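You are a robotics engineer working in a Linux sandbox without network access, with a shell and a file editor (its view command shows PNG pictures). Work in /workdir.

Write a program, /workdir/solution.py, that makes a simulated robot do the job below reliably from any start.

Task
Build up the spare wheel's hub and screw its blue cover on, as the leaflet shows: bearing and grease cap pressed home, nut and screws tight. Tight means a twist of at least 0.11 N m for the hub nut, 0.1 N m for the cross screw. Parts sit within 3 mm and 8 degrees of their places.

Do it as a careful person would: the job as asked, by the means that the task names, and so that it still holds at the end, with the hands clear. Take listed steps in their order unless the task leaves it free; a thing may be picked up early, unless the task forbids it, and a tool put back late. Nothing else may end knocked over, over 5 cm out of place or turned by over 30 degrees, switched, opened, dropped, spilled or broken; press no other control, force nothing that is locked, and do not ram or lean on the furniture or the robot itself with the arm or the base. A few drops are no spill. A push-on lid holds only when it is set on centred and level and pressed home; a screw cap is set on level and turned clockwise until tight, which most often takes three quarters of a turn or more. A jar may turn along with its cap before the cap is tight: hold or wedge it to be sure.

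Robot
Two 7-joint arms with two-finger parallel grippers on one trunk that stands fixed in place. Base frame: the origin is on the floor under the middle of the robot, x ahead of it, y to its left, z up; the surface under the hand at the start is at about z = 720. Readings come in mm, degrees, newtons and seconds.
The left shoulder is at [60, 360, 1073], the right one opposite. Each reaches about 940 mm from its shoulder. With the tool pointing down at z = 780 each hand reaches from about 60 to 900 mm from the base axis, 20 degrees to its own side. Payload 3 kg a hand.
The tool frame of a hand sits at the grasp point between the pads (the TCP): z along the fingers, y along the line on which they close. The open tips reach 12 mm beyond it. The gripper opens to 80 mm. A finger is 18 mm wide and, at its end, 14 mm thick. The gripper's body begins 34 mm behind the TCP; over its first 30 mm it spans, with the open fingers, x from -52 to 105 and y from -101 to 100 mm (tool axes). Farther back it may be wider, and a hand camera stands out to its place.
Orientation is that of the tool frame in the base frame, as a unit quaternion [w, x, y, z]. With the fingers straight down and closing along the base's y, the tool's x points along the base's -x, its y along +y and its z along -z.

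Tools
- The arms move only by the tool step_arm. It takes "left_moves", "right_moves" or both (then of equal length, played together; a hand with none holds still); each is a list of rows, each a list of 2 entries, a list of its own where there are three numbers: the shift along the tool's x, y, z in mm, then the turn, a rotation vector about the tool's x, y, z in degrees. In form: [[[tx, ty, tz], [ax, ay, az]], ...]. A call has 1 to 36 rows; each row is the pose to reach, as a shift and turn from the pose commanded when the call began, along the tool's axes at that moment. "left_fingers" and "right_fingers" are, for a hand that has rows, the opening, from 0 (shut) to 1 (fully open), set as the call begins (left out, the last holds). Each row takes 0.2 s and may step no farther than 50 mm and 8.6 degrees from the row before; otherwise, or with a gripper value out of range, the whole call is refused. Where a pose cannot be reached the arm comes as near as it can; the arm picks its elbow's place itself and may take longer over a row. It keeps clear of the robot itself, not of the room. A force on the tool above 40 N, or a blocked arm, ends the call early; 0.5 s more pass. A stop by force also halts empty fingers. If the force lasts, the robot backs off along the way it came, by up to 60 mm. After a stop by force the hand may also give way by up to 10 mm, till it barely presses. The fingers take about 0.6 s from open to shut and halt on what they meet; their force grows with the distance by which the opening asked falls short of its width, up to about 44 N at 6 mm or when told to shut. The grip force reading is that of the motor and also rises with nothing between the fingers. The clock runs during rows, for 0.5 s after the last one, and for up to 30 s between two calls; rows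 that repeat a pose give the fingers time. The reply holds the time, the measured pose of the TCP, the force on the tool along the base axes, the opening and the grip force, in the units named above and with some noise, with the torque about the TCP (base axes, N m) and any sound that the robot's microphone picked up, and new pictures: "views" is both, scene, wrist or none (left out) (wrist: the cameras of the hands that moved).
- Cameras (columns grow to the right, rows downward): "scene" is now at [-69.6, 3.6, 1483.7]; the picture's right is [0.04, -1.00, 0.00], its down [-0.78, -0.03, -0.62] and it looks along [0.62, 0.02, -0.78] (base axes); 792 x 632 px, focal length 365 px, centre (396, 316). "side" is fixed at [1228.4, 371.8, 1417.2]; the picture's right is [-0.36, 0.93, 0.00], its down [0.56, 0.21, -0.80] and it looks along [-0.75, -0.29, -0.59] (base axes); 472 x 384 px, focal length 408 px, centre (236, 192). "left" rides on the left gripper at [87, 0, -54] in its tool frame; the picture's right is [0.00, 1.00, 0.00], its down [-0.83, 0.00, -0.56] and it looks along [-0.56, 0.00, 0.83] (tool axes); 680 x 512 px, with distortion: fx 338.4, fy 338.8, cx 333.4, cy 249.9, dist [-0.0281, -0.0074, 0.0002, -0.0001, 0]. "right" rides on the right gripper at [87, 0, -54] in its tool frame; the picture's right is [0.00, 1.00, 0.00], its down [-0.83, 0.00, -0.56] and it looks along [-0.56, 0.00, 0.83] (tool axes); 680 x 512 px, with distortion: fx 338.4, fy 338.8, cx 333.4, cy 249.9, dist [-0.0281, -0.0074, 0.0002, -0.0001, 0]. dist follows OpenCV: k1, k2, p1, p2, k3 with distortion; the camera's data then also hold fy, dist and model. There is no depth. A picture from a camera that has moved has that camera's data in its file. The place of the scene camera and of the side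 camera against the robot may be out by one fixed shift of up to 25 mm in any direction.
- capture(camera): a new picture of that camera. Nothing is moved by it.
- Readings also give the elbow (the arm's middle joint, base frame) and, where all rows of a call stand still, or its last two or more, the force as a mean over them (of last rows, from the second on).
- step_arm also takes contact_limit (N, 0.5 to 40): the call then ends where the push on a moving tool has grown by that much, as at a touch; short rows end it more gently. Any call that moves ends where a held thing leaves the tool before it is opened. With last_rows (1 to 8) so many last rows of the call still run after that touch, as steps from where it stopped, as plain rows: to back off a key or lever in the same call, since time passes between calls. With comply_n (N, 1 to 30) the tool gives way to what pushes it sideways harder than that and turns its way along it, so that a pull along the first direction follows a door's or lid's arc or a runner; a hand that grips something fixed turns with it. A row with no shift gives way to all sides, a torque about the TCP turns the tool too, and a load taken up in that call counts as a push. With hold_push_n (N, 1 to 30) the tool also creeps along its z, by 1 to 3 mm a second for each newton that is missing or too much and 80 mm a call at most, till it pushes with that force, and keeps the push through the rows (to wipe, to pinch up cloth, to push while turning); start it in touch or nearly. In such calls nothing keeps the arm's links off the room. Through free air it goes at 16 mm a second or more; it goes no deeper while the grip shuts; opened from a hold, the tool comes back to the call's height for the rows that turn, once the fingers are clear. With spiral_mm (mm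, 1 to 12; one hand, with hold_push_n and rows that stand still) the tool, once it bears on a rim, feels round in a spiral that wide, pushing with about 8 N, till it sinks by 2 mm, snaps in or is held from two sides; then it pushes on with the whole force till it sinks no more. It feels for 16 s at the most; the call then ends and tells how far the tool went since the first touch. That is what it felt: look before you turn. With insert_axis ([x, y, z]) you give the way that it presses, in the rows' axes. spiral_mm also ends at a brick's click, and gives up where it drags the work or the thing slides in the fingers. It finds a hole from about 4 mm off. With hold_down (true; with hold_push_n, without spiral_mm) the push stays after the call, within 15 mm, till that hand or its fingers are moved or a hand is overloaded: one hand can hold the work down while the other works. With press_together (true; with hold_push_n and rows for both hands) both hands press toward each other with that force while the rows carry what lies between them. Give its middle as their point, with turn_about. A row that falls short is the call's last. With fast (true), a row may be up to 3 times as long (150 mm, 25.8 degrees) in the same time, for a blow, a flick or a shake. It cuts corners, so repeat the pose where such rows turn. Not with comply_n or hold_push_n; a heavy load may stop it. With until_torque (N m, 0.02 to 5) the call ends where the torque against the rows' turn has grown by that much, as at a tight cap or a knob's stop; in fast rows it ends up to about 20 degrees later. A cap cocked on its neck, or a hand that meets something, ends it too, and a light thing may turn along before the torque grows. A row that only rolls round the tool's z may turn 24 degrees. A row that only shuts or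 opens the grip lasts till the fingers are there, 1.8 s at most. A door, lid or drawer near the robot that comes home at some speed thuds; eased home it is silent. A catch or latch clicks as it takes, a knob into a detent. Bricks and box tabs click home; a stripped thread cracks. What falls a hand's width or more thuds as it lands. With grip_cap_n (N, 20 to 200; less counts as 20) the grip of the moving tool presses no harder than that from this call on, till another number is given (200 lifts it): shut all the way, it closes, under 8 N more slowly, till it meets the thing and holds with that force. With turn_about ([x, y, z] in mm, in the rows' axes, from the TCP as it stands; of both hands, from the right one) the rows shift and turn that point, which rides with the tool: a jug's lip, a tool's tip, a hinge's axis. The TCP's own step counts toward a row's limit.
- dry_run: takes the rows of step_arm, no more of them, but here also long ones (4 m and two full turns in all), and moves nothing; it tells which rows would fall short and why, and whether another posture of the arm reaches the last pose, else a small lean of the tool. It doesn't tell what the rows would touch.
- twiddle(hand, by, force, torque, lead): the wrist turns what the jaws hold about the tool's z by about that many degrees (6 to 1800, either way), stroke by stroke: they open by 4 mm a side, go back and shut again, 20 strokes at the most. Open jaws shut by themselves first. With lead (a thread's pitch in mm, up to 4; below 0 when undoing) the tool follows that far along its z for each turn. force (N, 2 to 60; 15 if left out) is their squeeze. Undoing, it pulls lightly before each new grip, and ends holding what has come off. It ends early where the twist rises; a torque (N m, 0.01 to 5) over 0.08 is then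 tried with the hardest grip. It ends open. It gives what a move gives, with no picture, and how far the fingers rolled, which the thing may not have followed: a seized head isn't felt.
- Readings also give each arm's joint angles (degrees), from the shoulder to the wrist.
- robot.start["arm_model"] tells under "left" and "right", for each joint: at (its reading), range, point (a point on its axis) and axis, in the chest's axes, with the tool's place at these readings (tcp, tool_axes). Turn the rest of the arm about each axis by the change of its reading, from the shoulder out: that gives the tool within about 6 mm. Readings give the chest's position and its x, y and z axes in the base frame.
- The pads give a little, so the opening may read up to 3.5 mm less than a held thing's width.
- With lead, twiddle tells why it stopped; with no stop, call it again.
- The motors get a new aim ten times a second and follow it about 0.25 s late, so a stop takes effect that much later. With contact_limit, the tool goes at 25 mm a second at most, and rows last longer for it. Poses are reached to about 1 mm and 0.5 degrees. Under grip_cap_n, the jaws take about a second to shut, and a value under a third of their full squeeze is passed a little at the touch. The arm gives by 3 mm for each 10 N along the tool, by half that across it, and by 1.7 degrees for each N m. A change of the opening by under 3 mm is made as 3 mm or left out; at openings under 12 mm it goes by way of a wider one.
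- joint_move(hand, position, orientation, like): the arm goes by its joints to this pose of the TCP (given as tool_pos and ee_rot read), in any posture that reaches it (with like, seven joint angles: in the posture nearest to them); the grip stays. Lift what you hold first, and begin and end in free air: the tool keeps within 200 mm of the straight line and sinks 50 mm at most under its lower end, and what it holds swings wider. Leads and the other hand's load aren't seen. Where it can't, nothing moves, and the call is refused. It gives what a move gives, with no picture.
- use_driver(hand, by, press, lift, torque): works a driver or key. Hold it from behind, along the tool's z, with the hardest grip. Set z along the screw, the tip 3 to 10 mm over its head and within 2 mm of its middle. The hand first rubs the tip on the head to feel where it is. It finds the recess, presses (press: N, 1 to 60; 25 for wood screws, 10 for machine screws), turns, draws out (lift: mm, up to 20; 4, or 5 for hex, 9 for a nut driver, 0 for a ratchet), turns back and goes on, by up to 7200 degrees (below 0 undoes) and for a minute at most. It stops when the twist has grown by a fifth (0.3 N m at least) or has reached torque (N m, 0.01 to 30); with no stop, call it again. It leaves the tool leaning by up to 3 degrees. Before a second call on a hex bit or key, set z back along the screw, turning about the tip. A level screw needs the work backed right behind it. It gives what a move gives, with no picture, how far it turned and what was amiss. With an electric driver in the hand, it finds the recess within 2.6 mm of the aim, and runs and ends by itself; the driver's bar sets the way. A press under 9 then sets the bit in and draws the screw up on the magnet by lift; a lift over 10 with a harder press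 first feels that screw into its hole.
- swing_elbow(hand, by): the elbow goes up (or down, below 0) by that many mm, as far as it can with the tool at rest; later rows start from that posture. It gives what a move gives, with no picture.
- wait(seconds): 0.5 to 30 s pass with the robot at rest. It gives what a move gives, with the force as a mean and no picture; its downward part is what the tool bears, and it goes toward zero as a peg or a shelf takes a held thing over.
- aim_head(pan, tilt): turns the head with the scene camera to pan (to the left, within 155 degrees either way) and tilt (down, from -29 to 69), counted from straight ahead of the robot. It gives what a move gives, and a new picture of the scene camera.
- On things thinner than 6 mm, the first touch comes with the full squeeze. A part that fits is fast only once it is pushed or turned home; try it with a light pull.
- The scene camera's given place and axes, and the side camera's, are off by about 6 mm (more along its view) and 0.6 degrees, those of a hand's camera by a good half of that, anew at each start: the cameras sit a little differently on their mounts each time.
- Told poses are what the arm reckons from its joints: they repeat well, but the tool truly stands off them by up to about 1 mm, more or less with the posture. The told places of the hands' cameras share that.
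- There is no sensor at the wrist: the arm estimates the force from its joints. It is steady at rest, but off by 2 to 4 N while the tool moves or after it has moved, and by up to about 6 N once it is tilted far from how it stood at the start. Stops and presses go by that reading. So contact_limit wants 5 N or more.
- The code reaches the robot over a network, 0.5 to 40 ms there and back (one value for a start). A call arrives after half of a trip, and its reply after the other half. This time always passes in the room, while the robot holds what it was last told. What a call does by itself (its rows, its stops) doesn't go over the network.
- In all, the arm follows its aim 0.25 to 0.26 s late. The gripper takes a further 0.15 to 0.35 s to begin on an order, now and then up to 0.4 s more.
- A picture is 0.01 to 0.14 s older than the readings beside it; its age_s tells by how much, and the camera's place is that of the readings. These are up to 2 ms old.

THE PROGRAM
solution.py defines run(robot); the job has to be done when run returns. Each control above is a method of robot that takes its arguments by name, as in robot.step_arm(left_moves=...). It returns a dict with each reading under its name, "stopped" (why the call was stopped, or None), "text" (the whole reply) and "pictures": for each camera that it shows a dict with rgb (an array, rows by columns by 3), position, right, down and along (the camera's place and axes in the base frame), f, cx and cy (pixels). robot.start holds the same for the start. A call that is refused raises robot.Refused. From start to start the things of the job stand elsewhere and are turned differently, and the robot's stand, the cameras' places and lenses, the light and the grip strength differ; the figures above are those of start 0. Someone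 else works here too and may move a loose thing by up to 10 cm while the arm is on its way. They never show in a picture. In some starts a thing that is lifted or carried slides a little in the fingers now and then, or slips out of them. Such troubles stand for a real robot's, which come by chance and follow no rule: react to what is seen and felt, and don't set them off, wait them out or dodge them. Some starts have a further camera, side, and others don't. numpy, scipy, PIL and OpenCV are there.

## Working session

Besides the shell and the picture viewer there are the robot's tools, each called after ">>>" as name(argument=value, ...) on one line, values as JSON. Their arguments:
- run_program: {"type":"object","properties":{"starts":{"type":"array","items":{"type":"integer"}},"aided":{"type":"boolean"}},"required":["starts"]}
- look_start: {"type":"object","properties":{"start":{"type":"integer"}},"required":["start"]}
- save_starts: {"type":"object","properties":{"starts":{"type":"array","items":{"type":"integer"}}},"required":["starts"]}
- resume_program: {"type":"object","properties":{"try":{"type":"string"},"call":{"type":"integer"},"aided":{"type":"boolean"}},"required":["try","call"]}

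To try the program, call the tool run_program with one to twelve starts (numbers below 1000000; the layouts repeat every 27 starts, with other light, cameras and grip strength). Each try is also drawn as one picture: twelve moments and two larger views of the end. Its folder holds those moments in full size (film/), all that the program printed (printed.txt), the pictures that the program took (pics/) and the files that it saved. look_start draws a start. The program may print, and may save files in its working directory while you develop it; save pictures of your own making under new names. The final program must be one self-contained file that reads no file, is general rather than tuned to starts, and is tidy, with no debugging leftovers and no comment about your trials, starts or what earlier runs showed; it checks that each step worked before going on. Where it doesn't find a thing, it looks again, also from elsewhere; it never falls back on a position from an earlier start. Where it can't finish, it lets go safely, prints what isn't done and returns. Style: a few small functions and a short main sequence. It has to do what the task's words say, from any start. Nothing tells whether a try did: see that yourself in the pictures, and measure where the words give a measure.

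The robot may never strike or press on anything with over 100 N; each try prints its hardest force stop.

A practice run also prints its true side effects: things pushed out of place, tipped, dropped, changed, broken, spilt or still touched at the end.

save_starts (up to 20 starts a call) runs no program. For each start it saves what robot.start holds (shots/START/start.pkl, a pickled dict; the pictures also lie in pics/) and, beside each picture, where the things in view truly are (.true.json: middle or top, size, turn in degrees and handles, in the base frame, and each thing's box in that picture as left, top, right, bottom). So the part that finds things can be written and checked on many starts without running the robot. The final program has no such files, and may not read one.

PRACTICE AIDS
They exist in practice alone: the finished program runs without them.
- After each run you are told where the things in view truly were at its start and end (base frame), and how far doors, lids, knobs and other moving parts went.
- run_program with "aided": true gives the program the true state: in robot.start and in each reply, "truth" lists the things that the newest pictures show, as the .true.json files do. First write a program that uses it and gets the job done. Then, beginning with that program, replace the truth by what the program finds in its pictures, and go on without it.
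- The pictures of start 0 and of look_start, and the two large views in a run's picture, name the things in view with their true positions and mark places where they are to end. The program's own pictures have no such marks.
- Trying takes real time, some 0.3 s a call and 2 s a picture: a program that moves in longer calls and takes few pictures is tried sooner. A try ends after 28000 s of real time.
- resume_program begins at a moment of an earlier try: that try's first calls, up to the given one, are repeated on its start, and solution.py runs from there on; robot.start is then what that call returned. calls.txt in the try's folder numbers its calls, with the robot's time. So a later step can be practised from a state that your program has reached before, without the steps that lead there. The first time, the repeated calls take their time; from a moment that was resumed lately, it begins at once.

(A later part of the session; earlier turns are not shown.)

```bash
cd /workdir; cat src/a_geometry.py src/b_site.py src/c_arm.py
```

```text
"""Builds up the spare wheel's hub and screws its blue cover on. Units: mm, degrees, N, N m."""
import copy
from heapq import heappop, heappush
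from itertools import chain, islice

import cv2
import numpy as np
from scipy.spatial.transform import Rotation as Rot

X, Y, Z = np.eye(3)
RANDOM = np.random.default_rng(0)


class GiveUp(Exception):
    """A step cannot be finished."""


class Retry(Exception):
    """A step went wrong in a way that a fresh look and another go may mend."""


# ---------------------------------------------------------------- geometry

def dot(u, v):
    return np.einsum('...i,...i->...', u, v)


def norm(v):
    return np.sqrt(dot(v, v))


def unit(v):
    return v / (norm(v)[..., None] + 1e-12)


def apply(R, v):
    return np.einsum('...ij,...j->...i', R, v)


def turn(axis, degrees):
    """Rotation matrices about a unit axis."""
    a = np.radians(degrees)[..., None, None]
    K = np.cross(np.eye(3), axis)
    return np.eye(3) + np.sin(a) * K + (1 - np.cos(a)) * (K @ K)


def angle(u, v):
    return np.degrees(np.arccos(np.clip(dot(unit(u), unit(v)), -1, 1)))


def angle_about(axis, u, v):
    """The turn about axis that takes u toward v."""
    return np.degrees(np.arctan2(dot(axis, np.cross(u, v)), dot(u, v) - dot(u, axis) * dot(v, axis)))


def angle_for(axis, u, v, product, branch):
    """The turn of u about axis that gives it this dot product with v (nan if there is none)."""
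    reach = norm(np.cross(axis, u)) * norm(np.cross(axis, v))
    cosine = (product - dot(u, axis) * dot(v, axis)) / (reach + 1e-12)
    return angle_about(axis, u, v) + branch * np.degrees(np.arccos(np.where(np.abs(cosine) <= 1, cosine, np.nan)))


def facing(yaw=0., pitch=0., roll=0.):
    """Tool axes. At zero the fingers point down with the camera behind them; pitch lowers the camera."""
    return turn(Z, yaw) @ np.diag([-1., 1., -1.]) @ turn(Y, -pitch) @ turn(X, roll)


def frame(x, z):
    """Tool axes with this z, and with x as near to the given one as can be."""
    y = unit(np.cross(z, x))
    return np.c_[np.cross(y, z), y, z]


def across(axis):
    """Two unit vectors square to an axis and to each other."""
    u = unit(np.cross(Y if abs(axis[1]) < .9 else X, axis))
    return u, np.cross(axis, u)


def grid(xs, ys, zs):
    return np.stack(np.meshgrid(xs, ys, zs, indexing='ij'), -1).reshape(-1, 3).astype(float)


def cylinder_distance(points, centre, axis, radius, half):
    along = (points - centre) @ axis
    side = np.sqrt(np.maximum(dot(points - centre, points - centre) - along ** 2, 0)) - radius
    end = np.abs(along) - half
    return np.hypot(np.maximum(side, 0), np.maximum(end, 0)) + np.minimum(np.maximum(side, end), 0)


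def box_distance(points, low, high):
    out = np.maximum(np.asarray(low) - points, points - high)
    return norm(np.maximum(out, 0)) + np.minimum(np.maximum.reduce(list(np.moveaxis(out, -1, 0))), 0)


class Chain:
    """Kinematics of one arm."""

    def __init__(self, model, chest, chest_axes):
        self.at = np.array(model['at'])
        self.low, self.high = np.array(model['range']).T
        self.points = chest + np.array(model['point']) @ chest_axes
        self.axes = unit(np.array(model['axis']) @ chest_axes)
        self.tcp = chest + np.array(model['tcp']) @ chest_axes
        self.tool = Rot.from_matrix((np.array(model['tool_axes']) @ chest_axes).T).as_matrix()

    def forward(self, q):
        """For rows of joint angles: the TCP, the tool's axes, and each joint's point and axis."""
        R, shift, points, axes = np.tile(np.eye(3), (len(q), 1, 1)), np.zeros(3), [], []
        for point, axis, change in zip(self.points, self.axes, (q - self.at).T):
            points.append(R @ point + shift)
            axes.append(R @ axis)
            R = R @ turn(axis, change)
            shift = points[-1] - R @ point
        return R @ self.tcp + shift, R @ self.tool, points, axes

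    def inverse(self, p, R):
        """Rows of joint angles that reach a pose, one for each sampled angle of the last joint and each branch."""
        a, (shoulder, elbow, wrist, flange) = self.axes, self.points[[0, 3, 5, 6]]
        last, wrist_branch, shoulder_branch = grid(np.arange(self.low[6], self.high[6], 1.5), (1, -1), (1, -1)).T
        d = np.zeros((7, len(last)))
        d[6] = last - self.at[6]
        hand = R @ self.tool.T
        link = hand @ turn(a[6], -d[6])
        back = shoulder - (p + hand @ (flange - self.tcp) + link @ (wrist - flange))
        upper, lower = shoulder - elbow, wrist - elbow
        product = (upper @ upper + lower @ lower - dot(back, back)) / 2
        d[3] = angle_for(a[3], lower, upper, product, -np.sign(angle_about(a[3], lower, upper)))
        seen, wanted = apply(link.swapaxes(1, 2), back), turn(a[3], -d[3]) @ upper - lower
        d[5] = angle_for(a[5], seen, a[4], wanted @ a[4], wrist_branch)
        d[4] = angle_about(a[4], apply(turn(a[5], d[5]), seen), wanted)
        arm = link @ turn(a[5], -d[5]) @ turn(a[4], -d[4]) @ turn(a[3], -d[3])
        d[1] = angle_for(a[1], a[2], a[0], arm @ a[2] @ a[0], shoulder_branch)
        d[0] = angle_about(a[0], turn(a[1], d[1]) @ a[2], arm @ a[2])
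        d[2] = angle_about(a[2], a[1], turn(a[1], -d[1]) @ turn(a[0], -d[0]) @ arm @ a[1])
        middle = (self.low + self.high) / 2
        q = (self.at + d.T - middle + 180) % 360 - 180 + middle
        return q[((q > self.low) & (q < self.high)).all(1)]


# ---------------------------------------------------------------- the fixture and the hand

TABLE = 720.
BOARD = TABLE + 12
DISC = BOARD + 46                     # the wheel's floor, round the hub
FLANGE = DISC + 45                    # the top of the cover's flange, once it is on
TERRACES = ((205., DISC + 48), (139., DISC + 31), (124., DISC), (76., DISC + 5))    # the wheel's top within each radius
BOARD_END, BOARD_SIDE, WALL = 230., 460., 485.
STANDS = [(-5., 274. + 47 * i) for i in range(4)]
POSTS = [(73.5 * sx, 73.5 * sy) for sx, sy in ((1, -1), (-1, 1), (1, 1), (-1, -1))]
PEG = (125., 280.)
CAMERA, SIGHT = np.array([87., 0, -54]), np.array([-.5627, 0, .8266])
TIP = 12.
LEAFLET_LEAN = 31.


def leaflet_foot(y, yaw):
    """The middle of the leaflet's lower edge, if it stands as near to the board as it can."""
    return np.stack([BOARD_END + 10 + 215 * np.abs(np.sin(np.radians(yaw))), y, TABLE + 0 * y], -1)


class Site:
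    """The wheel on its board and what stands round it. Its axes: x away from the robot, y toward the wall."""

    def __init__(self, centre, yaw=0.):
        self.origin, self.yaw, self.axes = centre - DISC * Z, yaw, turn(Z, yaw)
        self.leaflet = (0., 0., 330.)                 # its middle's y, its yaw and its half width
        self.parts, self.fitted, self.failures, self.wood, self.surveys = [], [], [], None, 0
        self.fittings = [Part(kind, self.at(*place, DISC)) for kind, place in
                         [(HUB, (0, 0)), (VALVE, (0, -105.5)), *((POST, post) for post in POSTS)]]
        self.unfitted = {kind: kind.count for kind in (BEARING, SPACER, SEAL, WASHER, NUT, CAP, BUSH, SCREW, DRIVER)}
        self.driver_home, self.dropped = None, False

    def missing(self):
        """How many loose parts of each kind are not in the list."""
        return {kind: max(count - sum(part.kind is kind for part in self.parts), 0)
                for kind, count in self.unfitted.items()}

    def at(self, x, y, z):
        return self.origin + self.axes @ [x, y, z]

    def local(self, p):
        return (p - self.origin) @ self.axes

    def ground(self, p):
        """The height of what lies under points."""
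        p = self.local(p)
        level, r = np.where((p[..., 0] < BOARD_END) & (p[..., 1] < BOARD_SIDE), BOARD, TABLE), norm(p[..., :2])
        for radius, height in TERRACES:
            level = np.where(r < radius, max(height, FLANGE) if self.fitted else height, level)
        return level

    def floor_distance(self, points):
        p = self.local(points)
        r, z = norm(p[..., :2]), p[..., 2]
        near = [z - TABLE, box_distance(p, (-300, -500, 0), (BOARD_END, BOARD_SIDE, BOARD))]
        near += [np.maximum(r - radius, z - height) for radius, height in TERRACES[2:]]
        return np.minimum.reduce(near)

    def distance(self, points):
        """How far points are from everything upright that stays where it is."""
        p = self.local(points)
        r, z = norm(p[..., :2]), p[..., 2]
        tyre = box_distance(np.stack([r, z], -1), (143, 0), (197, DISC + 28)) - 20
        rim = np.minimum(*(box_distance(np.stack([r, z], -1), (inner, 0), (150, DISC + top))
                           for inner, top in ((124, 38), (133, 46))))
        y, yaw, half = self.leaflet
        sheet = (p - leaflet_foot(y, yaw)) @ turn(Z, yaw) @ turn(Y, LEAFLET_LEAN)
        near = [WALL - p[..., 1], tyre, rim, box_distance(sheet, (-5, -half, 0), (150, half, 320))]
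        near += [cylinder_distance(p, np.array([x, y, BOARD]), Z, 9, 8) for x, y in STANDS]
        near += [part.distance(points) for part in self.fitted]
        near.append(cylinder_distance(p, np.array([*PEG, BOARD]), Z, 8, 10))
        return np.min(near, axis=0)


FINGER = np.r_[grid(np.linspace(-9, 9, 5), np.linspace(0, 14, 4), (TIP, 6, -1, -9)),
               grid((-10.5, 0, 10.5), (3, 24), (-20, -30))]
BODY = np.r_[grid((-22, 22), np.linspace(-101, 101, 15), (-34,)), grid((0,), np.linspace(-101, 101, 15), (-34,)),
             grid((-32, 32), (-101, -50, 50, 101), (-70, -100)), grid((0,), (-112, 112), (-105,)),
             grid((-52, -38), (-12, 0, 12), (-45, -75)), grid((-66,), (-66, 66), (-115, -150)),
             grid((45, 62, 80, 96), (-15, 0, 15), (-49,)), grid((109,), (-15, 0, 15), (-69,))]


def hand_points(p, R, opening):
    """For tool poses and openings, single or in rows: points on the fingers and on the hand's body."""
    spread = np.r_[0 * FINGER + Y, 0 * FINGER - Y, 0 * BODY] * np.asarray(opening)[..., None, None] / 2
    return p[..., None, :] + (np.r_[FINGER, FINGER * [1, -1, 1], BODY] + spread) @ R.swapaxes(-1, -2)


# ---------------------------------------------------------------- moving an arm

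class Arm:
    """One arm. Every move is reckoned from the pose that was last measured."""

    def __init__(self, robot, side):
        self.robot, self.side, self.site, self.mount = robot, side, None, np.zeros(6)
        start = robot.start
        self.chain = Chain(start['arm_model'][side], np.array(start['chest position']), np.array(start['chest axes']))
        self.other, self.held, self.lost, self.snapped = None, None, None, False
        self.trail = []
        self.read(start)

    def read(self, reply):
        def value(name):
            return np.array(reply[f'{self.side}_{name}'], float)
        self.reply, self.stopped = reply, reply.get('stopped')
        self.p, self.R = value('tool_pos'), Rot.from_quat(np.roll(value('ee_rot'), -1)).as_matrix()
        self.q, self.force, self.moment = value('joint angles'), value('force'), value('moment')
        self.opening = float(value('opening'))
        self.snapped |= 'snap' in reply.get('text', '')
        if self.held and (self.opening < self.held.least or 'left the tool' in str(self.stopped)):
            self.held, self.lost, self.site.dropped = None, self.held.carried(self.p, self.R), True
            raise Retry('a part slipped out')

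    def rows(self, rows, opening=None, **options):
        if opening is not None:
            options[self.side + '_fingers'] = float(np.clip(opening / 80, 0, 1))
        self.read(self.robot.step_arm(**{self.side + '_moves': np.array(rows, float).tolist()}, **options))

    def hold(self, rows=1, **options):
        self.rows(np.zeros((rows, 2, 3)), **options)

    def move(self, p, R=None, step=45., **options):
        """A straight move. Tells whether it ran to its end."""
        R = self.R if R is None else R
        change = np.array([(p - self.p) @ self.R, Rot.from_matrix(self.R.T @ R).as_rotvec(degrees=True)])
        count = int(np.ceil(max(norm(change[0]) / step, norm(change[1]) / 8.4, 1)))
        self.rows([change * (i + 1) / count for i in range(min(count, 36))], **options)
        if count > 36 and not self.stopped:
            return self.move(p, R, step, **options)
        return not self.stopped

    def miss(self, p, R, lever):
        """How far the tool is from a pose, with a wrong turn counted at this distance."""
        return norm(p - self.p) + lever * Rot.from_matrix(self.R.T @ R).magnitude()

    def settle(self, p, R, within=.45, lever=0.):
        """Creeps to a pose: the joints stick, so a move may end up to a millimetre off."""
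        for _ in range(4):
            if self.miss(p, R, lever) > within:
                self.move(self.p + .8 * (p - self.p), R)

    def spin(self, degrees, **options):
        """Rolls the tool about its z as far as the wrist allows. Returns how far it went."""
        wrist = self.q[6]
        degrees = np.clip(degrees, wrist - self.chain.high[6] + 8, wrist - self.chain.low[6] - 8)
        count = int(abs(degrees) / 23.9) + 1
        self.rows([[np.zeros(3), Z * degrees * min(row / count, 1)] for row in range(1, count + 2)], **options)
        return wrist - self.q[6]

    def link_clearance(self, q):
        p, R, points, axes = self.chain.forward(q)
        outward = axes[5] * (1 if self.side == 'left' else -1)
        balls = [points[3] + 60 * axes[3], points[3] - 60 * axes[3], points[5] + 30 * outward,
                 points[5] - 88 * outward, (points[3] + points[5]) / 2, *(p - back * R[:, :, 2] for back in (150, 225))]
        balls = np.array(balls)
        return np.minimum(self.site.distance(balls), self.site.floor_distance(balls)).min(0) - 57

    def postures(self, p, R):
        """Joint angles that reach a pose clear of the room, the best first, and what they cost."""
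        q = self.chain.inverse(p, R)
        margin = np.minimum(q - self.chain.low, self.chain.high - q)
        q, margin = q[margin.min(1) > 4], margin[margin.min(1) > 4]
        if not len(q):
            return q, np.zeros(0)
        clear = self.link_clearance(q)
        shoulder, _, _, elbow, _, wrist, _ = self.chain.forward(q)[2]
        swing = angle_about(unit(wrist - shoulder), Z, elbow - shoulder)
        cost = ((np.maximum(25 - margin, 0) / 15) ** 2).sum(1) + (np.maximum(50 - clear, 0) / 25) ** 2
        cost += (swing / 30) ** 2 + (q[:, 2] / 45) ** 2 + (q[:, 4] / 80) ** 2 + 3 * np.clip(1 - q[:, 5] / 10, 0, 1)
        order = [i for i in np.argsort(cost) if clear[i] > 12 and abs(swing[i]) < 60 and abs(q[i, 2]) < 75]
        return q[order], cost[order]

    def effort(self, p, R):
        costs = self.postures(p, R)[1]
        return costs[0] if len(costs) else np.inf

    def way_is_free(self, first, last):
        """Whether the joints can go straight from one posture to another."""
        q = np.linspace(first, last, 24)
        p, R, _, _ = self.chain.forward(q)
        hand = hand_points(p, R, self.opening)
        if self.held:
            hand = np.concatenate([hand, p[:, None] + self.held.load() @ R.swapaxes(1, 2)], 1)
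        near = np.minimum(self.site.distance(hand), self.site.floor_distance(hand) - 25).min(1)
        for part in self.site.parts:
            near = np.minimum(near, part.distance(hand).min(1))
        near = np.minimum(near, self.link_clearance(q))
        rise = 2.5 * np.minimum(np.arange(24), np.arange(24)[::-1])
        needed = np.minimum(25, min(near[0], near[-1]) - 2 + rise)
        stray = norm(np.cross(p - p[0], unit(p[-1] - p[0]))).max()
        return (near >= needed).all() and stray < 160 and p[:, 2].min() > min(p[0, 2], p[-1, 2]) - 35

    def pose_at(self, q):
        return tuple(value[0] for value in self.chain.forward(q[None])[:2])

    def by_joints(self, q):
        """Tells whether the arm took up the posture."""
        (p, R), last = self.pose_at(q), self.q
        orientation = np.roll(Rot.from_matrix(R).as_quat(), 1).tolist()
        try:
            self.read(self.robot.joint_move(hand=self.side, position=p.tolist(), orientation=orientation,
                                            like=q.tolist()))
        except self.robot.Refused:
            return False
        if self.stopped:
            raise Retry(f'the {self.side} arm was stopped on its way')
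        self.trail = self.trail[-2:] + [last]
        return True

    def detours(self, goal, count):
        """Postures to pass through: recent ones, some high over the work, and some near both ends of the way."""
        yield from self.trail
        for y in (60, 260) if self.side == 'left' else (-260, -60):
            for yaw, z in grid((-140, -70, 0, 70, 140), (900, 1010), (0,))[:, :2]:
                yield from self.postures(self.site.at(40, y, z), facing(yaw))[0][:1]
        for q, other in ((self.q, goal), (goal, self.q)):
            p, R = self.pose_at(q)
            near = [(p + rise * Z - back * Y, R, q) for rise, back in ((40, 0), (90, 40), (170, 130))]
            for share in RANDOM.uniform(0, 1, count):
                lean = Rot.from_rotvec(RANDOM.normal(0, (15, 15, 40)) * share, degrees=True).as_matrix()
                shift = RANDOM.uniform((-80, -200, 0), (200, 40, 160)) * share + 15 * Z
                near.append((p + shift, lean @ R, q + share * RANDOM.uniform() * (other - q)))
            for p, R, like in near:
                yield from sorted(self.postures(p, R)[0], key=lambda option: norm(option - like))[:1]

    def route(self, goals, barred, count):
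        """The shortest free chain of postures to one of the goals, without the barred moves; None if there is none."""
        def free(first, last):
            return not any(norm(first - a) + norm(last - b) < 8 for a, b in barred) and self.way_is_free(first, last)
        if free(self.q, goals[0]):
            return goals[:1]
        nodes, heap, reached = [*goals, self.q, *self.detours(goals[0], count)], [(0, [len(goals)])], set()
        heights = np.maximum(self.chain.forward(np.array(nodes))[0][:, 2] - 880, 0) * (self.held is not None)
        while heap:
            cost, path = heappop(heap)
            last = path[-1]
            if last in reached or len(path) > 1 and not free(nodes[path[-2]], nodes[last]):
                continue
            if last < len(goals):
                return [nodes[i] for i in path[1:]]
            reached.add(last)
            for i in set(range(len(nodes))) - reached:
                length = np.abs(nodes[i] - nodes[last]).max()
                length += length ** 2 * len(barred) / 200 + (40 * i if i < len(goals) else 0)
                heappush(heap, (cost + 40 + length + heights[i] / 3, path + [i]))

    def travel(self, p, R, tries=3):
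        """Goes through free air to a pose, in a good posture. Tells whether it got there."""
        if self.site.distance(hand_points(p, R, self.opening)).min() < 1:
            return False
        goals, barred, count = self.postures(p, R)[0][:31:6], [], 0
        while len(goals) and len(barred) < 10 * tries and count < 15 * tries:
            route = self.route(goals, barred, count)
            if route is None:
                count += 15
                continue
            refused = next((q for q in route if not self.by_joints(q)), None)
            if refused is None:
                return True
            barred.append((self.q, refused))
            count = max(count, 15 * (len(barred) > 2))
        return False

    def look(self):
        return View(self.robot.capture(camera=self.side)['pictures'][self.side], self.mount, self.opening)

    def look_at(self, target, distance, choices):
        """A picture of a point, with the first of these tool orientations that can be reached; else None."""
        load = self.held.load() if self.held else np.zeros((1, 3))
        aim = np.array([25, 0, load[:, 2].max() + 45]) if self.held else CAMERA + SIGHT * distance
        for R in choices:
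            p = target - R @ aim
            clear = [*room(self.site, p, R, self.opening, self.site.parts), self.site.distance(p + load @ R.T).min()]
            if min(clear) > 12 and self.travel(p, R, tries=2):
                view = self.look()
                view.target = target
                return view.without([self.held.carried(self.p, self.R)] if self.held else [])

    def go(self, p, R):
        if not self.travel(p, R):
            raise Retry(f'the {self.side} arm found no way')

    def feel(self, p, step=2., force=6.):
        """A slow move that ends at a touch. Tells whether there was one."""
        return not self.move(p, step=step, contact_limit=force)

    def grip(self, force=200):
        self.hold(3, opening=0, grip_cap_n=force)

    def release(self, opening):
        self.held = None
        self.hold(3, opening=opening)
```

```bash
cd /workdir; cat src/d_parts.py src/h_grasp.py src/i_stock.py
```

```text
# ---------------------------------------------------------------- the parts

class Kind:
    """A part's shape, as cylinders (radius, from, to) along its axis with the one to hold first, and its colour."""

    def __init__(self, name, colour, bodies, bore=0., bevel=.3, soft=False, count=1):
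        self.name, self.colour, self.bodies, self.bore, self.count = name, colour, bodies, bore, count
        self.radius, self.half, self.bevel, self.two_sided = bodies[0][0], bodies[0][2], bevel, bore > 0
        self.soft, self.extent = soft, np.abs(bodies).max()


BEARING = Kind('bearing', 'red', [(16, -5, 5)], bore=6)
SPACER = Kind('spacer', 'grey', [(10, -5, 5)], bore=6.3)
SEAL = Kind('dust seal', 'orange', [(17, -3.5, 3.5)], bore=10.5, soft=True)
WASHER = Kind('washer', 'grey', [(12, -1, 1)], bore=6.3)
NUT = Kind('hub nut', 'gold', [(10.3, -5, 5)], bore=6)
CAP = Kind('grease cap', 'grey', [(25.3, -19.5, 19.2)], bevel=1.3)
BUSH = Kind('rubber bush', 'black', [(8, -5, 5)], bore=3.6, bevel=.6, soft=True, count=4)
SCREW = Kind('screw', 'steel', [(5.3, 7, 11), (2.7, -11, 7)], count=4)
DRIVER = Kind('screwdriver', 'gold', [(13.5, -11.5, 11.5), (16.8, 30, 85), (2.5, -112, -11.5)])
COVER = Kind('cover', 'blue', [(23, 0, 30), (62, 0, 14)])
HUB = Kind('hub', 'grey', [(24, 0, 45)])
POST = Kind('post', 'grey', [(13, 0, 34), (8, 34, 43)])
VALVE = Kind('valve', 'black', [(4.5, 0, 28)])
BLADE_TIP = -114.5                                  # along the screwdriver, from the middle of its yellow collar


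class Part:
    """A part where it was seen. axis points to its top; level is its height if it sits on a peg, stand or seat."""

    def __init__(self, kind, centre, axis=Z, score=1., level=None):
        self.kind, self.centre, self.axis, self.score, self.level = kind, centre, axis, score, level
        self.doubts = 0
        if kind.two_sided and self.axis[2] < 0:
            self.axis = -self.axis

    @property
    def tilt(self):
        return angle(self.axis, Z)

    def distance(self, points):
        return np.min([cylinder_distance(points, self.centre + self.axis * (a + b) / 2, self.axis, r, (b - a) / 2)
                       for r, a, b in self.kind.bodies], axis=0)

    def skin(self):
        return self.centre + skin(self.kind, self.axis[None])[0]

    def depth(self, way=Z):
        """How far the part reaches from its centre against a direction."""
        c = self.axis @ way
        return max(r * np.sqrt(max(1 - c * c, 0)) - min(a * c, b * c) for r, a, b in self.kind.bodies)


def spokes(axes, toward, count):
    """For rows of axes: count radial directions round each, the first as near to toward as can be."""
    u = unit(toward + [1e-4, 2e-4, 0] - axes * dot(toward, axes)[:, None])
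    a = np.arange(count)[:, None] * 2 * np.pi / count
    return u[:, None] * np.cos(a) + np.cross(axes, u)[:, None] * np.sin(a)


def skin(kind, axes):
    """For rows of axes: points all over a part, from its centre."""
    rays, rings = spokes(axes, -Z, 12), []
    for r, a, b in kind.bodies:
        rings += [(r, h) for h in np.linspace(a, b, 2 + int((b - a) / 5))] + [(.55 * r, a), (.55 * r, b)]
    return np.concatenate([rays * r + axes[:, None] * h for r, h in rings], 1)


def outline(kind, centres, axes, eye):
    """For rows of poses: points on the edges that an eye sees of a part, and the pieces of edge they stand for."""
    rays, up = spokes(axes, eye - centres, 16), axes[:, None]
    near, along = (dot(eye - centres, axes) > 0)[:, None, None], np.roll(rays, -4, 1) * np.pi / 8
    front = [13, 14, 15, 0, 1, 2, 3]
    r, a, b = kind.bodies[0]
    curves = [(rays * (r - kind.bevel) + up * np.where(near, b, a), along * r),
              (rays[:, front] * r + up * np.where(near, a, b), along[:, front] * r)]
    if kind.bore:
        curves.append((rays * kind.bore + up * np.where(near, b, a), along * kind.bore))
    for r, a, b in kind.bodies:
        count = max(3, int((b - a) / 9))
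        heights = np.linspace(a, b, 2 * count + 1)[1::2].repeat(2)[:, None]
        curves.append((rays[:, [4, 12] * count] * r + up * heights, up.repeat(2 * count, 1) * (b - a) / count))
    if kind is SCREW:
        curves.append((rays[:, ::4] * r + up * a, along[:, ::4] * r * 2))
    points, pieces = (np.concatenate(column, 1) for column in zip(*curves))
    return points + centres[:, None], pieces


def surface(kind, centres, axes, eye):
    """For rows of poses: points that an eye sees inside a part, and points that it sees just beside it."""
    rays, up = spokes(axes, eye - centres, 16), axes[:, None]
    near = np.sign(dot(eye - centres, axes))[:, None, None]
    r, a, b = kind.bodies[0]
    ends = near * np.array([-1] * 4 + [0] + [1] * 7 + [0] + [-1] * 3)[:, None]
    inside, beside = ([rays * (r + grow) + up * ((a + b) / 2 + ends * ((b - a) / 2 + grow))] for grow in (-1.4, 1.4))
    if kind is BEARING:
        inside = [rays * (r + kind.bore) / 2 + up * near * b]
    if kind is SCREW:
        r, a, b = kind.bodies[1]
        heights = np.linspace(a + 1, b - 1, 8)[:, None]
        inside = [inside[0][:, ::2]] + [rays[:, [4, 12] * 4] * r * share + up * heights for share in (0, .5)]
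        beside = [rays[:, [4, 12] * 4] * (r + 2.2) + up * (heights - 1.5), up * (a - 2.5), up * (kind.half + 2.5),
                  rays[:, [4, 12]] * (kind.radius + 2) + up * (kind.half - 2)]
    return (np.concatenate(points, 1) + centres[:, None] for points in (inside, beside))


# ---------------------------------------------------------------- planning a grasp

class Grasp:
    """A tool pose on a part that is this wide between the pads. offset, axis and up are in the tool's axes."""

    def __init__(self, part, p, R, width, square=True):
        self.part, self.p, self.R, self.width, self.square = part, p, R, width, square
        self.opening, self.least = width + 10, .3 * width if square else 2.5
        self.offset, self.axis, self.up = (part.centre - p) @ R, part.axis @ R, Z @ R

    def before(self, distance):
        return self.p - unit(self.R[:, 2] - Z) * distance

    def load(self):
        return self.carried(np.zeros(3), np.eye(3)).skin()

    def carried(self, p, R):
        """The part with the tool at this pose."""
        return Part(self.part.kind, p + R @ self.offset, R @ self.axis)


def room(site, p, R, opening, parts):
    """For rows of tool poses: the hand's clearance from what is fixed, and from the loose parts."""
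    hand = hand_points(p, R, opening)
    fixed = np.minimum(site.distance(hand), site.floor_distance(hand) + 2.2).min(-1)
    near = [part for part in parts if norm(part.centre - p).min() < 160]
    return fixed, np.min([part.distance(hand).min(-1) for part in near] + [fixed + 50], axis=0)


def toes(p, R, width):
    """For rows of tool poses: the corners of the fingertips, opened for parts of these widths."""
    corners = grid((-9, 9), (-14, -1e-3, 1e-3, 14), (TIP,))
    corners = corners + np.sign(corners * Y) * (width / 2 + 5)[:, None, None]
    return p[:, None] + corners @ R.swapaxes(1, 2)


def over_wheel(site, part, p, R, width):
    """Raises tool poses on a part that lies on the wheel, to keep the hand off the tyre."""
    if site.ground(part.centre) <= BOARD or part.level:
        return p
    return p + np.clip(2.7 - site.distance(hand_points(p, R, width + 10)).min(1), 0, 6)[:, None] * Z


def square_poses(site, part, leans):
    """Tool poses with the pads along a part's round side, at these angles to its axis; their widths and costs."""
    kind = part.kind
    level = unit(np.cross(part.axis, Z)) if part.tilt > 5 else site.axes[:, 0]
    level = unit(level - part.axis * (level @ part.axis))
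    around, lean, sideways = grid(np.arange(0, 360, 10), leans, (-5, -2.5, 0, 2.5, 5)).T
    y = turn(part.axis, around) @ level
    z = -part.axis * np.cos(np.radians(lean))[:, None] - np.cross(y, part.axis) * np.sin(np.radians(lean))[:, None]
    keep = (z[:, 2] < -.55) & (np.abs(y[:, 2]) < .3)
    R, sideways = np.stack([np.cross(y, z), y, z], -1)[keep], sideways[keep]
    _, a, b = kind.bodies[0]
    a, width = max(a, b - 22), np.full(len(R), 2. * kind.radius)
    line = part.centre + np.linspace(a, b, 21)[:, None] * part.axis
    p = line[10] - R[:, :, 0] * sideways[:, None] - R[:, :, 2] * (TIP - max((b - a) / 2, 4.5))
    corners = toes(p, R, width)
    short = 1.2 - site.floor_distance(corners).min(1)
    if part.tilt < 30:
        short = np.maximum(short, -9 - ((corners - part.centre) @ part.axis).min(1) - kind.half)
    p = p - R[:, :, 2] * (np.maximum(short, 0) / -R[:, 2, 2])[:, None]
    p = over_wheel(site, part, p, R, width)
    hold = on_pads(line, p, R) * (b - a) / min(b - a, 8)
    return p, R, width, (sideways / 5) ** 2 + np.where(hold < .4, np.inf, 6 * (1 - np.minimum(hold, 1)) ** 2)


def pinch_poses(site, part):
    """Level pinches from any side with the fingertips down by the floor, which can move a part but not right it."""
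    yaw, pitch, sideways = grid(np.arange(-180, 180, 10), np.r_[-50:31:5, 33.5], (-6, -3, 0, 3, 6)).T
    R, points = facing(yaw, pitch), part.skin()
    along = R[:, :, 1] @ (points - part.centre).T
    width, middle = np.ptp(along, axis=1), (along.max(1) + along.min(1)) / 2
    p = part.centre + R[:, :, 1] * middle[:, None] + np.cross(R[:, :, 1], Z) * sideways[:, None]
    p -= R[:, :, 2] * TIP + R[:, :, 0] * np.clip(pitch / 5, -6, 6)[:, None]
    corners = toes(p, R, width)
    p[:, 2] += np.maximum((site.ground(corners) + 1.2 - corners[..., 2]).max(1), -6)
    p = over_wheel(site, part, p, R, width)
    hold, slant = on_pads(points, p, R), np.sin(2 * np.radians(angle(R[:, :, 1], part.axis)))
    return p, R, width, 4 * slant ** 2 + np.where(hold < .25, np.inf, 12 * (1 - np.minimum(hold, .8)) ** 2)


def on_pads(points, p, R):
    """For rows of tool poses: the share of the points that lie between the pads."""
    q = (points - p[:, None]) @ R
    return ((np.abs(q[..., 0]) < 7.5) & (q[..., 2] < TIP - 1) & (q[..., 2] > -7)).mean(1)


def grasps(arm, part, leans=None, among=None):
    """Grasps that are free and in reach, the best first: square ones at these leans, or else pinches."""
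    site = arm.site
    others = [other for other in (among or site.parts) + site.fittings if other.distance(part.centre) > 0]
    p, R, width, cost = pinch_poses(site, part) if leans is None else square_poses(site, part, leans)
    cost += (angle(R[:, :, 2], -Z) / 30) ** 2 + (R[:, 2, 1] / .12) ** 2
    tried = sum((norm(p - failed.p) < 10) & (norm((R - failed.R).reshape(-1, 9)) < .6) for failed in site.failures)
    cost += np.where(tried < 2, 5. * tried, np.inf)
    body = p[:, None] + BODY @ R.swapaxes(1, 2)
    cost[(site.local(body)[..., 1].max(1) > WALL - 2.5) | (site.floor_distance(body).min(1) < 2)] = np.inf
    order = np.argsort(cost)[:min(np.isfinite(cost).sum(), 700)]
    if not len(order):
        return
    p, R, width, cost = p[order], R[order], width[order], cost[order]
    for back in (0, 12, 30, 50):
        fixed, loose = room(site, p - unit(R[:, :, 2] - Z) * back, R, width + 10, others)
        cost += (np.maximum(7 - fixed, 0) / 3) ** 2 + (np.maximum(6 - loose, 0) / 3) ** 2
        cost[(fixed < 2.4) | (loose < .5)] = np.inf
    order = np.argsort(cost)[:np.isfinite(cost).sum()]
    for batch in range(0, min(len(order), 240), 40):
        for total, i in sorted((cost[i] + .6 * arm.effort(p[i], R[i]), i) for i in order[batch:batch + 40]):
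            grasp = Grasp(part, p[i], R[i], width[i], leans is not None)
            if np.isfinite(total) and np.isfinite(arm.effort(grasp.before(50), R[i])):
                yield grasp


def any_grasp(arm, part, among=None):
    """A grasp that can at least move a part, or None."""
    return next(chain(grasps(arm, part, np.arange(-150, 151, 5), among), grasps(arm, part, None, among)), None)


def stuck_parts(arm):
    """The parts that no grasp reaches, even when all others that can be taken away are gone."""
    left, count = [part for part in arm.site.parts if part.kind is not DRIVER], None
    fixed = [part for part in arm.site.parts if part.kind is DRIVER]
    while count != len(left):
        count = len(left)
        for part in list(left):
            if any_grasp(arm, part, left + fixed):
                left.remove(part)
    return left


# ---------------------------------------------------------------- keeping track of the parts

STATIONS = ((-50, 310, 0), (70, 310, 0), (170, 290, -60), (275, 285, -150), (270, 415, -110), (160, 425, -90),
            (50, 425, -90), (-60, 425, -70))          # where to look on the board, and the hand's yaw for it


def survey(arm, attempt=0):
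    """Looks over the board and the table beside it and lists the parts that are still to be fitted."""
    site, views = arm.site, []
    arm.release(80)
    for x, y, yaw in STATIONS:
        target = site.at(x + (0, 35, -35)[attempt % 3], y, BOARD)
        yaws = yaw + (0, -35, 35)[attempt % 3] + np.array([0, -25, 25, -50, 50])
        view = arm.look_at(target, 175 + 40 * (attempt // 3), [facing(a, b) for b in (-28, -15, 0) for a in yaws])
        views += [view] if view else []
    site.wood = wood_tint(site, views)
    for x, y in POSTS if site.dropped else ():
        view = arm.look_at(site.at(.8 * x, .8 * y, DISC), 190, [facing(a, -28) for a in (-20, -70, 30)])
        views += [view] if view else []
    seats = [(SCREW, site.at(x, y, BOARD + 11)) for x, y in STANDS] + [(WASHER, site.at(*PEG, BOARD + 11))]
    parts = [seated(site, views, kind, place) for kind, place in seats if site.unfitted[kind]]
    site.parts = [part for part in parts if part.score > .75]
    find_parts(site, views, site.missing())


def parts_of(arm, kind):
    """The known parts of a kind, the easiest first. Looks round if there is none, and rakes the dark gap."""
    site = arm.site
    for attempt in range(8):
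        parts = [part for part in site.parts if part.kind is kind]
        if parts:
            return sorted(parts, key=lambda part: part.tilt / 50 - min(part.score, 1) - min(site.distance(part.centre) / 40, 1))
        if attempt == 2 and kind not in (CAP, DRIVER):
            rake_out(arm, kind)
        elif attempt < 7:
            survey(arm, site.surveys % 6)
            site.surveys += 1
    raise GiveUp(f'no {kind.name} was found')


def look_for(arm, wanted, place):
    """Looks from two sides for parts that have come to lie near a place, and adds them to the list."""
    site = arm.site
    place = np.r_[place[:2], site.ground(place) + 5]
    yaw = -110 if site.local(place)[0] > 200 else -70 if site.local(place)[1] > 380 else -10
    views = [arm.look_at(place, 150, [facing(yaw + side + a, b) for b in (-28, -15, -40) for a in (0, 25, -25, 50, -50)])
             for side in (25, -25)]
    return find_parts(site, [view for view in views if view], wanted) if any(views) else []


def still_there(arm, part):
    """Checks a part from where the hand is. In doubt it is looked for anew, and then trusted more."""
    site, heading = arm.site, angle_about(Z, X, part.axis)
    view = arm.look().without([other for other in site.parts if other is not part])
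    like = search_pose(site, [view], part.kind, part.centre, (part.tilt,) * 2, level=part.level,
                       headings=(heading - 8, heading + 8))
    sight = unit(part.centre - view.eye)
    shift = np.cross(sight, np.cross(like.centre - part.centre, sight)) * [1, 1, 0]
    rival = 0 if part.level or part.doubts or sight[2] > -.6 else locate(site, [view], part.kind, part.centre).score - .12
    part.check = (like.score, rival, shift)
    if like.score > max(.6 * min(part.score, 1.2) / (1 + part.doubts), rival) and norm(shift) < 2.5 + part.doubts:
        part.centre = part.centre + .4 * shift
        return True
    site.parts.remove(part)
    for found in look_for(arm, {part.kind: 1}, part.centre):
        found.doubts = part.doubts + 1 if norm(found.centre - part.centre) < 10 else 0
    return False
```

```bash
cd /workdir; cat src/j_fetch.py src/k_hub.py src/l_cover.py src/m_screws.py
```

```text
# ---------------------------------------------------------------- picking parts up

def take(arm, grasp):
    """Picks a part up, after a last look at it."""
    site, part, kind = arm.site, grasp.part, grasp.part.kind
    site.failures.append(grasp)
    arm.go(grasp.before(50), grasp.R)
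    site.failures.pop()
    if not still_there(arm, part):
        raise Retry(f'the {kind.name} lies elsewhere')
    grasp.p = part.centre - grasp.R @ grasp.offset
    near = grasp.before(min(part.centre[2] + part.depth(-Z) + TIP + 5 - grasp.p[2], 40))
    arm.move(near, grasp.R, opening=grasp.opening)
    arm.settle(near, grasp.R)
    site.parts.remove(part)
    site.failures.append(grasp)
    arm.lost = part
    if arm.feel(grasp.p, step=4, force=8) and norm(arm.p - grasp.p) > 2:
        raise Retry(f'a finger met something beside the {kind.name}')
    arm.settle(grasp.p, grasp.R)
    arm.grip(20 if kind.soft else 200)
    st(arm, '  grip %s sq %d pitch %d w %.1f' % (kind.name, grasp.square, angle_about(grasp.R[:, 1], grasp.R[:, 2], -Z), grasp.width))
    if not (.7 * grasp.width if grasp.square and not kind.soft else grasp.least) < arm.opening < grasp.width + 2:
        raise Retry(f'the fingers missed the {kind.name}')
    arm.held = Grasp(part, arm.p, arm.R, grasp.width, grasp.square)
    arm.held.offset[1] *= not grasp.square
    arm.move(grasp.before(45), grasp.R, step=15)
    site.failures.pop()


def holds(arm, grasp, place, tilt=0., yaws=np.arange(-180, 180, 15), standing=False):
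    """Tool poses that bring a part's middle to a place, or stand it there, the best first. tilt None: as it lay."""
    site = arm.site
    lean = angle_about(Y, -Z, grasp.up if tilt is None else grasp.axis)
    R = facing(np.array(yaws), np.sign(lean) * (abs(lean) - (tilt or 0)))
    p = place - R @ grasp.offset
    if standing:
        p[:, 2] = place[2] - (grasp.load() @ R[0, 2]).min()
    others = [part for part in site.parts if part is not grasp.part]
    fixed, loose = np.min([room(site, p + up * Z, R, grasp.opening, others) for up in (0, 30)], axis=0)
    free = np.flatnonzero((fixed > 2.4) & (loose > 3))
    costs = [arm.effort(p[i], R[i]) + arm.effort(p[i] + 30 * Z, R[i]) + (angle(R[i, :, 0], arm.R[:, 0]) / 90) ** 2
             + (max(10 - fixed[i], 0) / 5) ** 2 for i in free]
    return [(p[i], R[i]) for cost, i in sorted(zip(costs, free)) if np.isfinite(cost)]


def hover(arm, pose, rise):
    p, R = pose
    arm.go(p + (rise + 20) * Z, R)
    arm.move(p + rise * Z, R)
    arm.settle(p + rise * Z, R, .3)


def sink(arm, height, slack, step):
    """Lowers the held part till it bears, feeling round for the opening if it lands more than slack too high."""
    for _ in range(2):
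        arm.feel(arm.p * [1, 1, 0] + (height - 3) * Z, step)
        if arm.p[2] < height + slack:
            return
        st(arm, '  spiral %.1f' % (arm.p[2] - height))
        arm.hold(3, hold_push_n=6, spiral_mm=4, insert_axis=(-Z @ arm.R).tolist())
    if arm.p[2] > height + slack:
        raise Retry(f'the {arm.held.part.kind.name} did not go in')


def lower(arm, pose, rise, slack, step=2.):
    hover(arm, pose, rise)
    sink(arm, pose[0][2], slack, step)


def let_go(arm, rise=40.):
    arm.release(arm.held.opening)
    arm.lost = None
    arm.move(arm.p + rise * Z, step=15)


def free_places(site):
    """Places just over the board with room all round, the roomiest first."""
    places = site.at(0, 0, 0) + grid(np.arange(30, 200, 10), np.arange(270, 380, 10), (BOARD + 1.5,)) @ site.axes.T
    near = np.min([site.distance(places)] + [part.distance(places) for part in site.parts], axis=0)
    return places[np.argsort(-np.minimum(near, 55) + .05 * norm(places - site.at(90, 330, BOARD)))[:12:3]]


def upright_spot(arm, grasp):
    """A tool pose that stands a grasped part on the board, or a screw in a stand; None if there is none."""
    site, screw = arm.site, grasp.part.kind is SCREW
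    places = [site.at(x, y, BOARD + 2) for x, y in STANDS] if screw else free_places(site)
    places = [place for place in places if all(part.distance(place) > 9 for part in site.parts if part is not grasp.part)]
    tilts = () if not grasp.square else (0,) if screw else (0, 15, 30)
    return next((pose for tilt in tilts for place in places for pose in holds(arm, grasp, place, tilt, standing=True)), None)


def righting_grasp(arm, part):
    """A grasp by which a part can be stood upright in the open, or None."""
    for leans in (np.r_[-35:51:5], np.r_[-45:56:5] if part.kind is SCREW else np.r_[-60:76:5]):
        for grasp in islice(grasps(arm, part, leans), 0, 20, 4):
            if upright_spot(arm, grasp):
                return grasp


def lying_spot(arm, grasp):
    """A tool pose that lays a grasped part down as it lay, if it can be where it is easy to right."""
    poses = [pose for place in free_places(arm.site) for pose in holds(arm, grasp, place, None, standing=True)]
    for p, R in poses[:24:2]:
        if righting_grasp(arm, grasp.carried(p - 1.5 * Z, R)):
            return p, R
    if not poses:
        raise GiveUp(f'there is no room to put the {grasp.part.kind.name} down')
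    return poses[0]


def set_down(arm):
    """Puts the held part down in the open, upright if the hand can turn it so."""
    grasp, kind = arm.held, arm.held.part.kind
    pose = upright_spot(arm, grasp)
    into_stand = pose and kind is SCREW
    p, R = pose or lying_spot(arm, grasp)
    print('  set down', kind.name, bool(pose), arm.site.local(p).round())
    lower(arm, (p, R), *((12, 4, 1) if into_stand else (8, 20)))
    let_go(arm)
    centre = p + R @ grasp.offset - 2 * Z
    if into_stand:
        arm.site.parts.append(Part(kind, centre, level=BOARD + 11))
    else:
        look_for(arm, {kind: 1}, centre)


def shifting_grasp(arm, parts):
    """A grasp that improves how one of these parts lies, or moves another out of its way; None if there is none."""
    for plan in (righting_grasp, any_grasp):
        for grasp in filter(None, (plan(arm, part) for part in parts)):
            return grasp
    stuck = stuck_parts(arm)
    for part in (part for part in parts if part not in stuck):
        neighbours = sorted(arm.site.parts, key=lambda other: other.distance(part.centre))
        return next(filter(None, (any_grasp(arm, other) for other in neighbours if other.kind is not DRIVER)), None)


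def fetch(arm, kind, goal, leans=(0,), **options):
    """Takes a part, in several goes if it lies badly. Returns the tool pose that has it upright at the goal."""
    lay_driver_back(arm)
    for _ in range(8):
        parts = parts_of(arm, kind)
        direct = (grasp for part in parts if part.tilt < 5 for grasp in islice(grasps(arm, part, leans), 10))
        for grasp in direct:
            if holds(arm, grasp, goal, **options):
                take(arm, grasp)
                for pose in holds(arm, arm.held, goal, **options):
                    return pose
                raise Retry(f'the {kind.name} is not held well')
        grasp = shifting_grasp(arm, parts)
        if grasp:
            take(arm, grasp)
            set_down(arm)
        else:
            rake_out(arm, kind)
    raise Retry(f'the {kind.name} could not be brought upright')


# ---------------------------------------------------------------- building up the hub

AXLE_TOP = DISC + 41
NUT_PITCH, NUT_FLATS = 1.5, 18.5
SEATS = {BEARING: DISC + 13, SPACER: DISC + 20, SEAL: DISC + 19, WASHER: DISC + 26.5, NUT: DISC + 42, CAP: DISC + 26}


def onto_axle(arm, kind, **options):
    pose = fetch(arm, kind, arm.site.at(0, 0, SEATS[kind]), **options)
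    lower(arm, pose, AXLE_TOP + kind.half + 3 - SEATS[kind], 2.5 if kind is NUT else 6)


def slide_on(arm, kind):
    onto_axle(arm, kind)
    let_go(arm)
    arm.site.unfitted[kind] -= 1


def press_on(arm, kind, opening):
    """Puts a part on the axle and presses it with both fingertips, harder and harder, till it snaps home."""
    if arm.site.unfitted[kind]:
        arm.snapped = False
        slide_on(arm, kind)
    top = arm.site.at(0, 0, SEATS[kind] + kind.half + TIP)
    arm.move(top + 6 * Z, opening=opening)
    arm.feel(top - 6 * Z, step=1)
    st(arm, 'touch')
    for force in (20, 30):
        if not arm.snapped:
            arm.hold(12, hold_push_n=force)
            st(arm, 'press %d' % force)
    if not arm.snapped:
        arm.move(arm.p - 18 * Z, step=2.5)
        st(arm, 'press hard')
    arm.move(top + 40 * Z, step=15)
    if not arm.snapped:
        raise Retry(f'the {kind.name} did not snap home')


def wound_back(arm, p):
    """Hand yaws at a place that leave the wrist room for a long clockwise stroke."""
    yaws = np.arange(-180, 180, 15)
    wrists = [arm.postures(p, facing(yaw))[0][:1, 6] for yaw in yaws]
    return [yaw for yaw, wrist in zip(yaws, wrists) if len(wrist) and 65 < wrist[0] < 100]


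def take_anew(arm, place, opening, squeeze):
    """Lets go, winds the wrist back by whole sides of a hexagon and grips again at a place."""
    arm.release(opening)
    arm.spin(-60 * max((108 - arm.q[6]) // 60, 0))
    arm.move(place, facing(angle_about(Z, Y, arm.R[:, 1])))
    arm.grip(squeeze)


def screw_nut(arm):
    """Runs the nut down. It is tight when it stands still and its corners force the jaws apart."""
    site = arm.site
    onto_axle(arm, NUT, yaws=wound_back(arm, site.at(0, 0, AXLE_TOP + 10)))
    st(arm, 'nut touch')
    start, turned = site.at(0, 0, arm.p[2]), arm.spin(240, hold_push_n=3)
    while turned < 3300:
        take_anew(arm, start - min(turned, 1900) / 360 * NUT_PITCH * Z, 32, 20)
        op = arm.opening
        if arm.opening < NUT_FLATS - 3:
            raise Retry('the hub nut has not stayed on the axle')
        turned += arm.spin(240 if turned < 1850 else 85)
        st(arm, 'stroke %d op %.1f q7 %d' % (turned, op, arm.q[6]))
        if turned > 1900 and arm.opening > NUT_FLATS + 1:
            arm.release(32)
            arm.move(start + 40 * Z)
            arm.lost, site.unfitted[NUT] = None, 0
            return
    raise GiveUp('the hub nut does not get tight')


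def seat_bush(arm, post):
    lower(arm, fetch(arm, BUSH, arm.site.at(*post, DISC + 38), leans=(-20, -10, 0, 10, 20)), 8, 6, step=1)
    st(arm, 'bush')
    let_go(arm)
    b = seated(arm.site, [arm.look()], BUSH, arm.site.at(*post, DISC + 38)); print('  seated %.2f' % b.score, arm.site.local(b.centre)[:2] - post)
    arm.site.unfitted[BUSH] -= 1


# ---------------------------------------------------------------- the cover

COVER_REST = BOARD + 25.3                        # the top of the cover's flange as it lies
KNOB = 29.7                                      # the top of its knob above that
SLOT_EDGES = ((35.5, 16.1), (44.3, 15.5), (55.6, 14.3), (64.3, 13.1))


def cover_rim(centre, view=None):
    return circle(centre - 1.65 * Z, 131.9, 90)


def cover_marks(x, view=None):
    """The holes, slots and knob. x: the middle of the flange's top, and the way that the slots point."""
    centre, R = x[:3], turn(Z, x[3])
    holes = [circle(centre + R @ [*post, -1.2], 3.4, 12) for post in POSTS]
    slots = [segment(centre + R @ [far, -15, z], centre + R @ [far, 15, z], 8) for far, z in SLOT_EDGES]
    return joined(holes + slots + [circle(centre + (KNOB - 1.2) * Z, 21.2, 24)])


def find_cover(arm, centre, yaws):
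    """Looks at the cover from three sides. Returns the middle of its flange and its yaw."""
    for attempt in range(3):
        views = []
        for distance, yaw, pitch in zip((290, 200, 200), yaws, (-30, -15, -10)):
            choices = [facing(yaw + 20 * attempt + change, tip) for tip in (pitch, 0) for change in (0, 25, -25)]
            view = arm.look_at(centre, distance + 30 * attempt, choices)
            if view and not views:
                shifts = grid(*[np.arange(-130, 131, 2)] * 2, (0,))
                centre = centre + best_shift(view.blueness(), cover_rim(centre), shifts, 1.5)[0]
            views += [view] if view else []
        if len(views) > 1:
            centre = fit([view.blueness() for view in views], cover_rim, centre, (3, 3, .5), (8, 5, 3))[0]
            yaw = max(np.arange(-180, 180.), key=lambda a: sum(
                best_shift(view, cover_marks(np.r_[centre, a]), np.zeros((1, 3)), 1.5)[1] for view in views))
            x, share = fit(views, cover_marks, np.r_[centre, yaw], (2, 2, 2, 2), (4, 3, 2, 2))
            print('  cover', x, share)
            if share > .42:
                return x[:3], x[3]
    raise GiveUp('the cover was not found')


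def carry_cover(arm, centre, yaw):
    """Takes the cover by its knob and lowers it onto the bushes."""
    start, end = centre + (KNOB + 2) * Z, arm.site.at(0, 0, FLANGE + KNOB + 2)
    change = (arm.site.yaw - yaw + 180) % 360 - 180
    hand = min(np.arange(-60, 121, 15), key=lambda a: arm.effort(start, facing(a)) + arm.effort(end, facing(a + change)))
    arm.go(start + 35 * Z, facing(hand))
    arm.move(start + 16 * Z, opening=70)
    arm.settle(start + 16 * Z, facing(hand))
    if arm.feel(start, step=4, force=8) and arm.p[2] > start[2] + 2:
        raise Retry('a finger met the cover')
    arm.settle(start, facing(hand), .3)
    arm.grip()
    if not 40 < arm.opening < 49:
        raise Retry('the fingers missed the knob')
    offset = (arm.p - start) * [1, 1, 0] - arm.R[:, 1] * ((arm.p - start) @ arm.R[:, 1])
    end, R = end + turn(Z, change) @ offset, turn(Z, change) @ arm.R
    arm.held = Grasp(Part(COVER, centre), arm.p, arm.R, 50)
    rise = 5 if norm(end - start) < 10 else 35
    arm.move(np.r_[start[:2], end[2] + rise], step=15)
    arm.move(end + rise * Z, R, step=25)
    arm.move(end + 3 * Z, R, step=10)
    arm.settle(end + 3 * Z, R, .5, lever=100)
    print('  cover over', arm.p - end, Rot.from_matrix(arm.R @ R.T).as_rotvec(degrees=True))
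    arm.feel(arm.p - 10 * Z, step=1.5, force=8)
    print('  cover down', arm.p - end, Rot.from_matrix(arm.R @ R.T).as_rotvec(degrees=True))
    let_go(arm)


def fit_cover(arm):
    site, other = arm.site, arm.other
    lay_driver_back(other)
    park(other)
    centre, yaw = find_cover(arm, site.at(15, -365, COVER_REST), (0, 60, -30))
    for allowed in (1., 1.1, 1.3, 1.6, 2.):
        carry_cover(arm, centre, yaw)
        centre, yaw = find_cover(arm, site.at(0, 0, FLANGE), (0, 70, 140))
        holes = [centre + turn(Z, yaw) @ [*post, 0] - site.at(*post, FLANGE) for post in POSTS]
        if norm(np.array(holes)[:, :2]).max() < allowed:
            for hand in (arm, other):
                hand.site.fitted = [Part(COVER, hand.site.at(0, 0, FLANGE))]
            return park(arm)
    raise GiveUp('the cover does not line up with the posts')


def park(arm):
    arm.go(arm.site.at(-40, 345 if arm.side == 'left' else -480, 1080), facing())


# ---------------------------------------------------------------- the screws

def find_round(view, place, radius):
    """The middle of a hole or a screw's head, which are not blue, near a place on the cover, and how well it fits."""
    def rim(x, view=None):
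        return circle(x, radius, 24)
    place = place + best_shift(view.blueness(), rim(place), grid(*[np.arange(-7, 7, .5)] * 2, (0,)), 1)[0]
    return fit([view.blueness()], rim, place, (1, 1, .01), (2, 2))


def start_screw(arm, post):
    """Puts a screw through the cover, drawing the hole over the post with it, and gives it its first turns."""
    site = arm.site
    seat = site.at(*post, FLANGE - 1.5)
    p, R = fetch(arm, SCREW, seat)
    arm.go(p + 36 * Z, R)
    hole, share = find_round(arm.look(), seat, 3.4)
    off = (hole - seat) * [1, 1, 0] * (share > .35)
    print('  hole', off, share)
    hover(arm, (p + .8 * off, R), 16)
    if norm(off) > 1.4 and arm.feel(arm.p - 7 * Z, step=1) and arm.p[2] < p[2] + 12:
        st(arm, '  drift %.1f' % (arm.p[2] - p[2]))
        arm.settle(np.r_[p[:2], arm.p[2] + .5], R)
    sink(arm, p[2], 4, 1.5)
    st(arm, 'screw in %.1f' % (arm.p[2] - p[2]))
    start, turned = site.at(*post, arm.p[2]), 0
    while turned < 700:
        take_anew(arm, start - turned / 360 * Z, 20, 200)
        if not 7 < arm.opening < 12:
            raise Retry('the screw has not stayed in its hole')
        turned += arm.spin(300)
        st(arm, 'stroke %d' % turned)
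    arm.release(16)
    arm.move(start + 40 * Z)
    arm.lost = None
    site.unfitted[SCREW] -= 1
```

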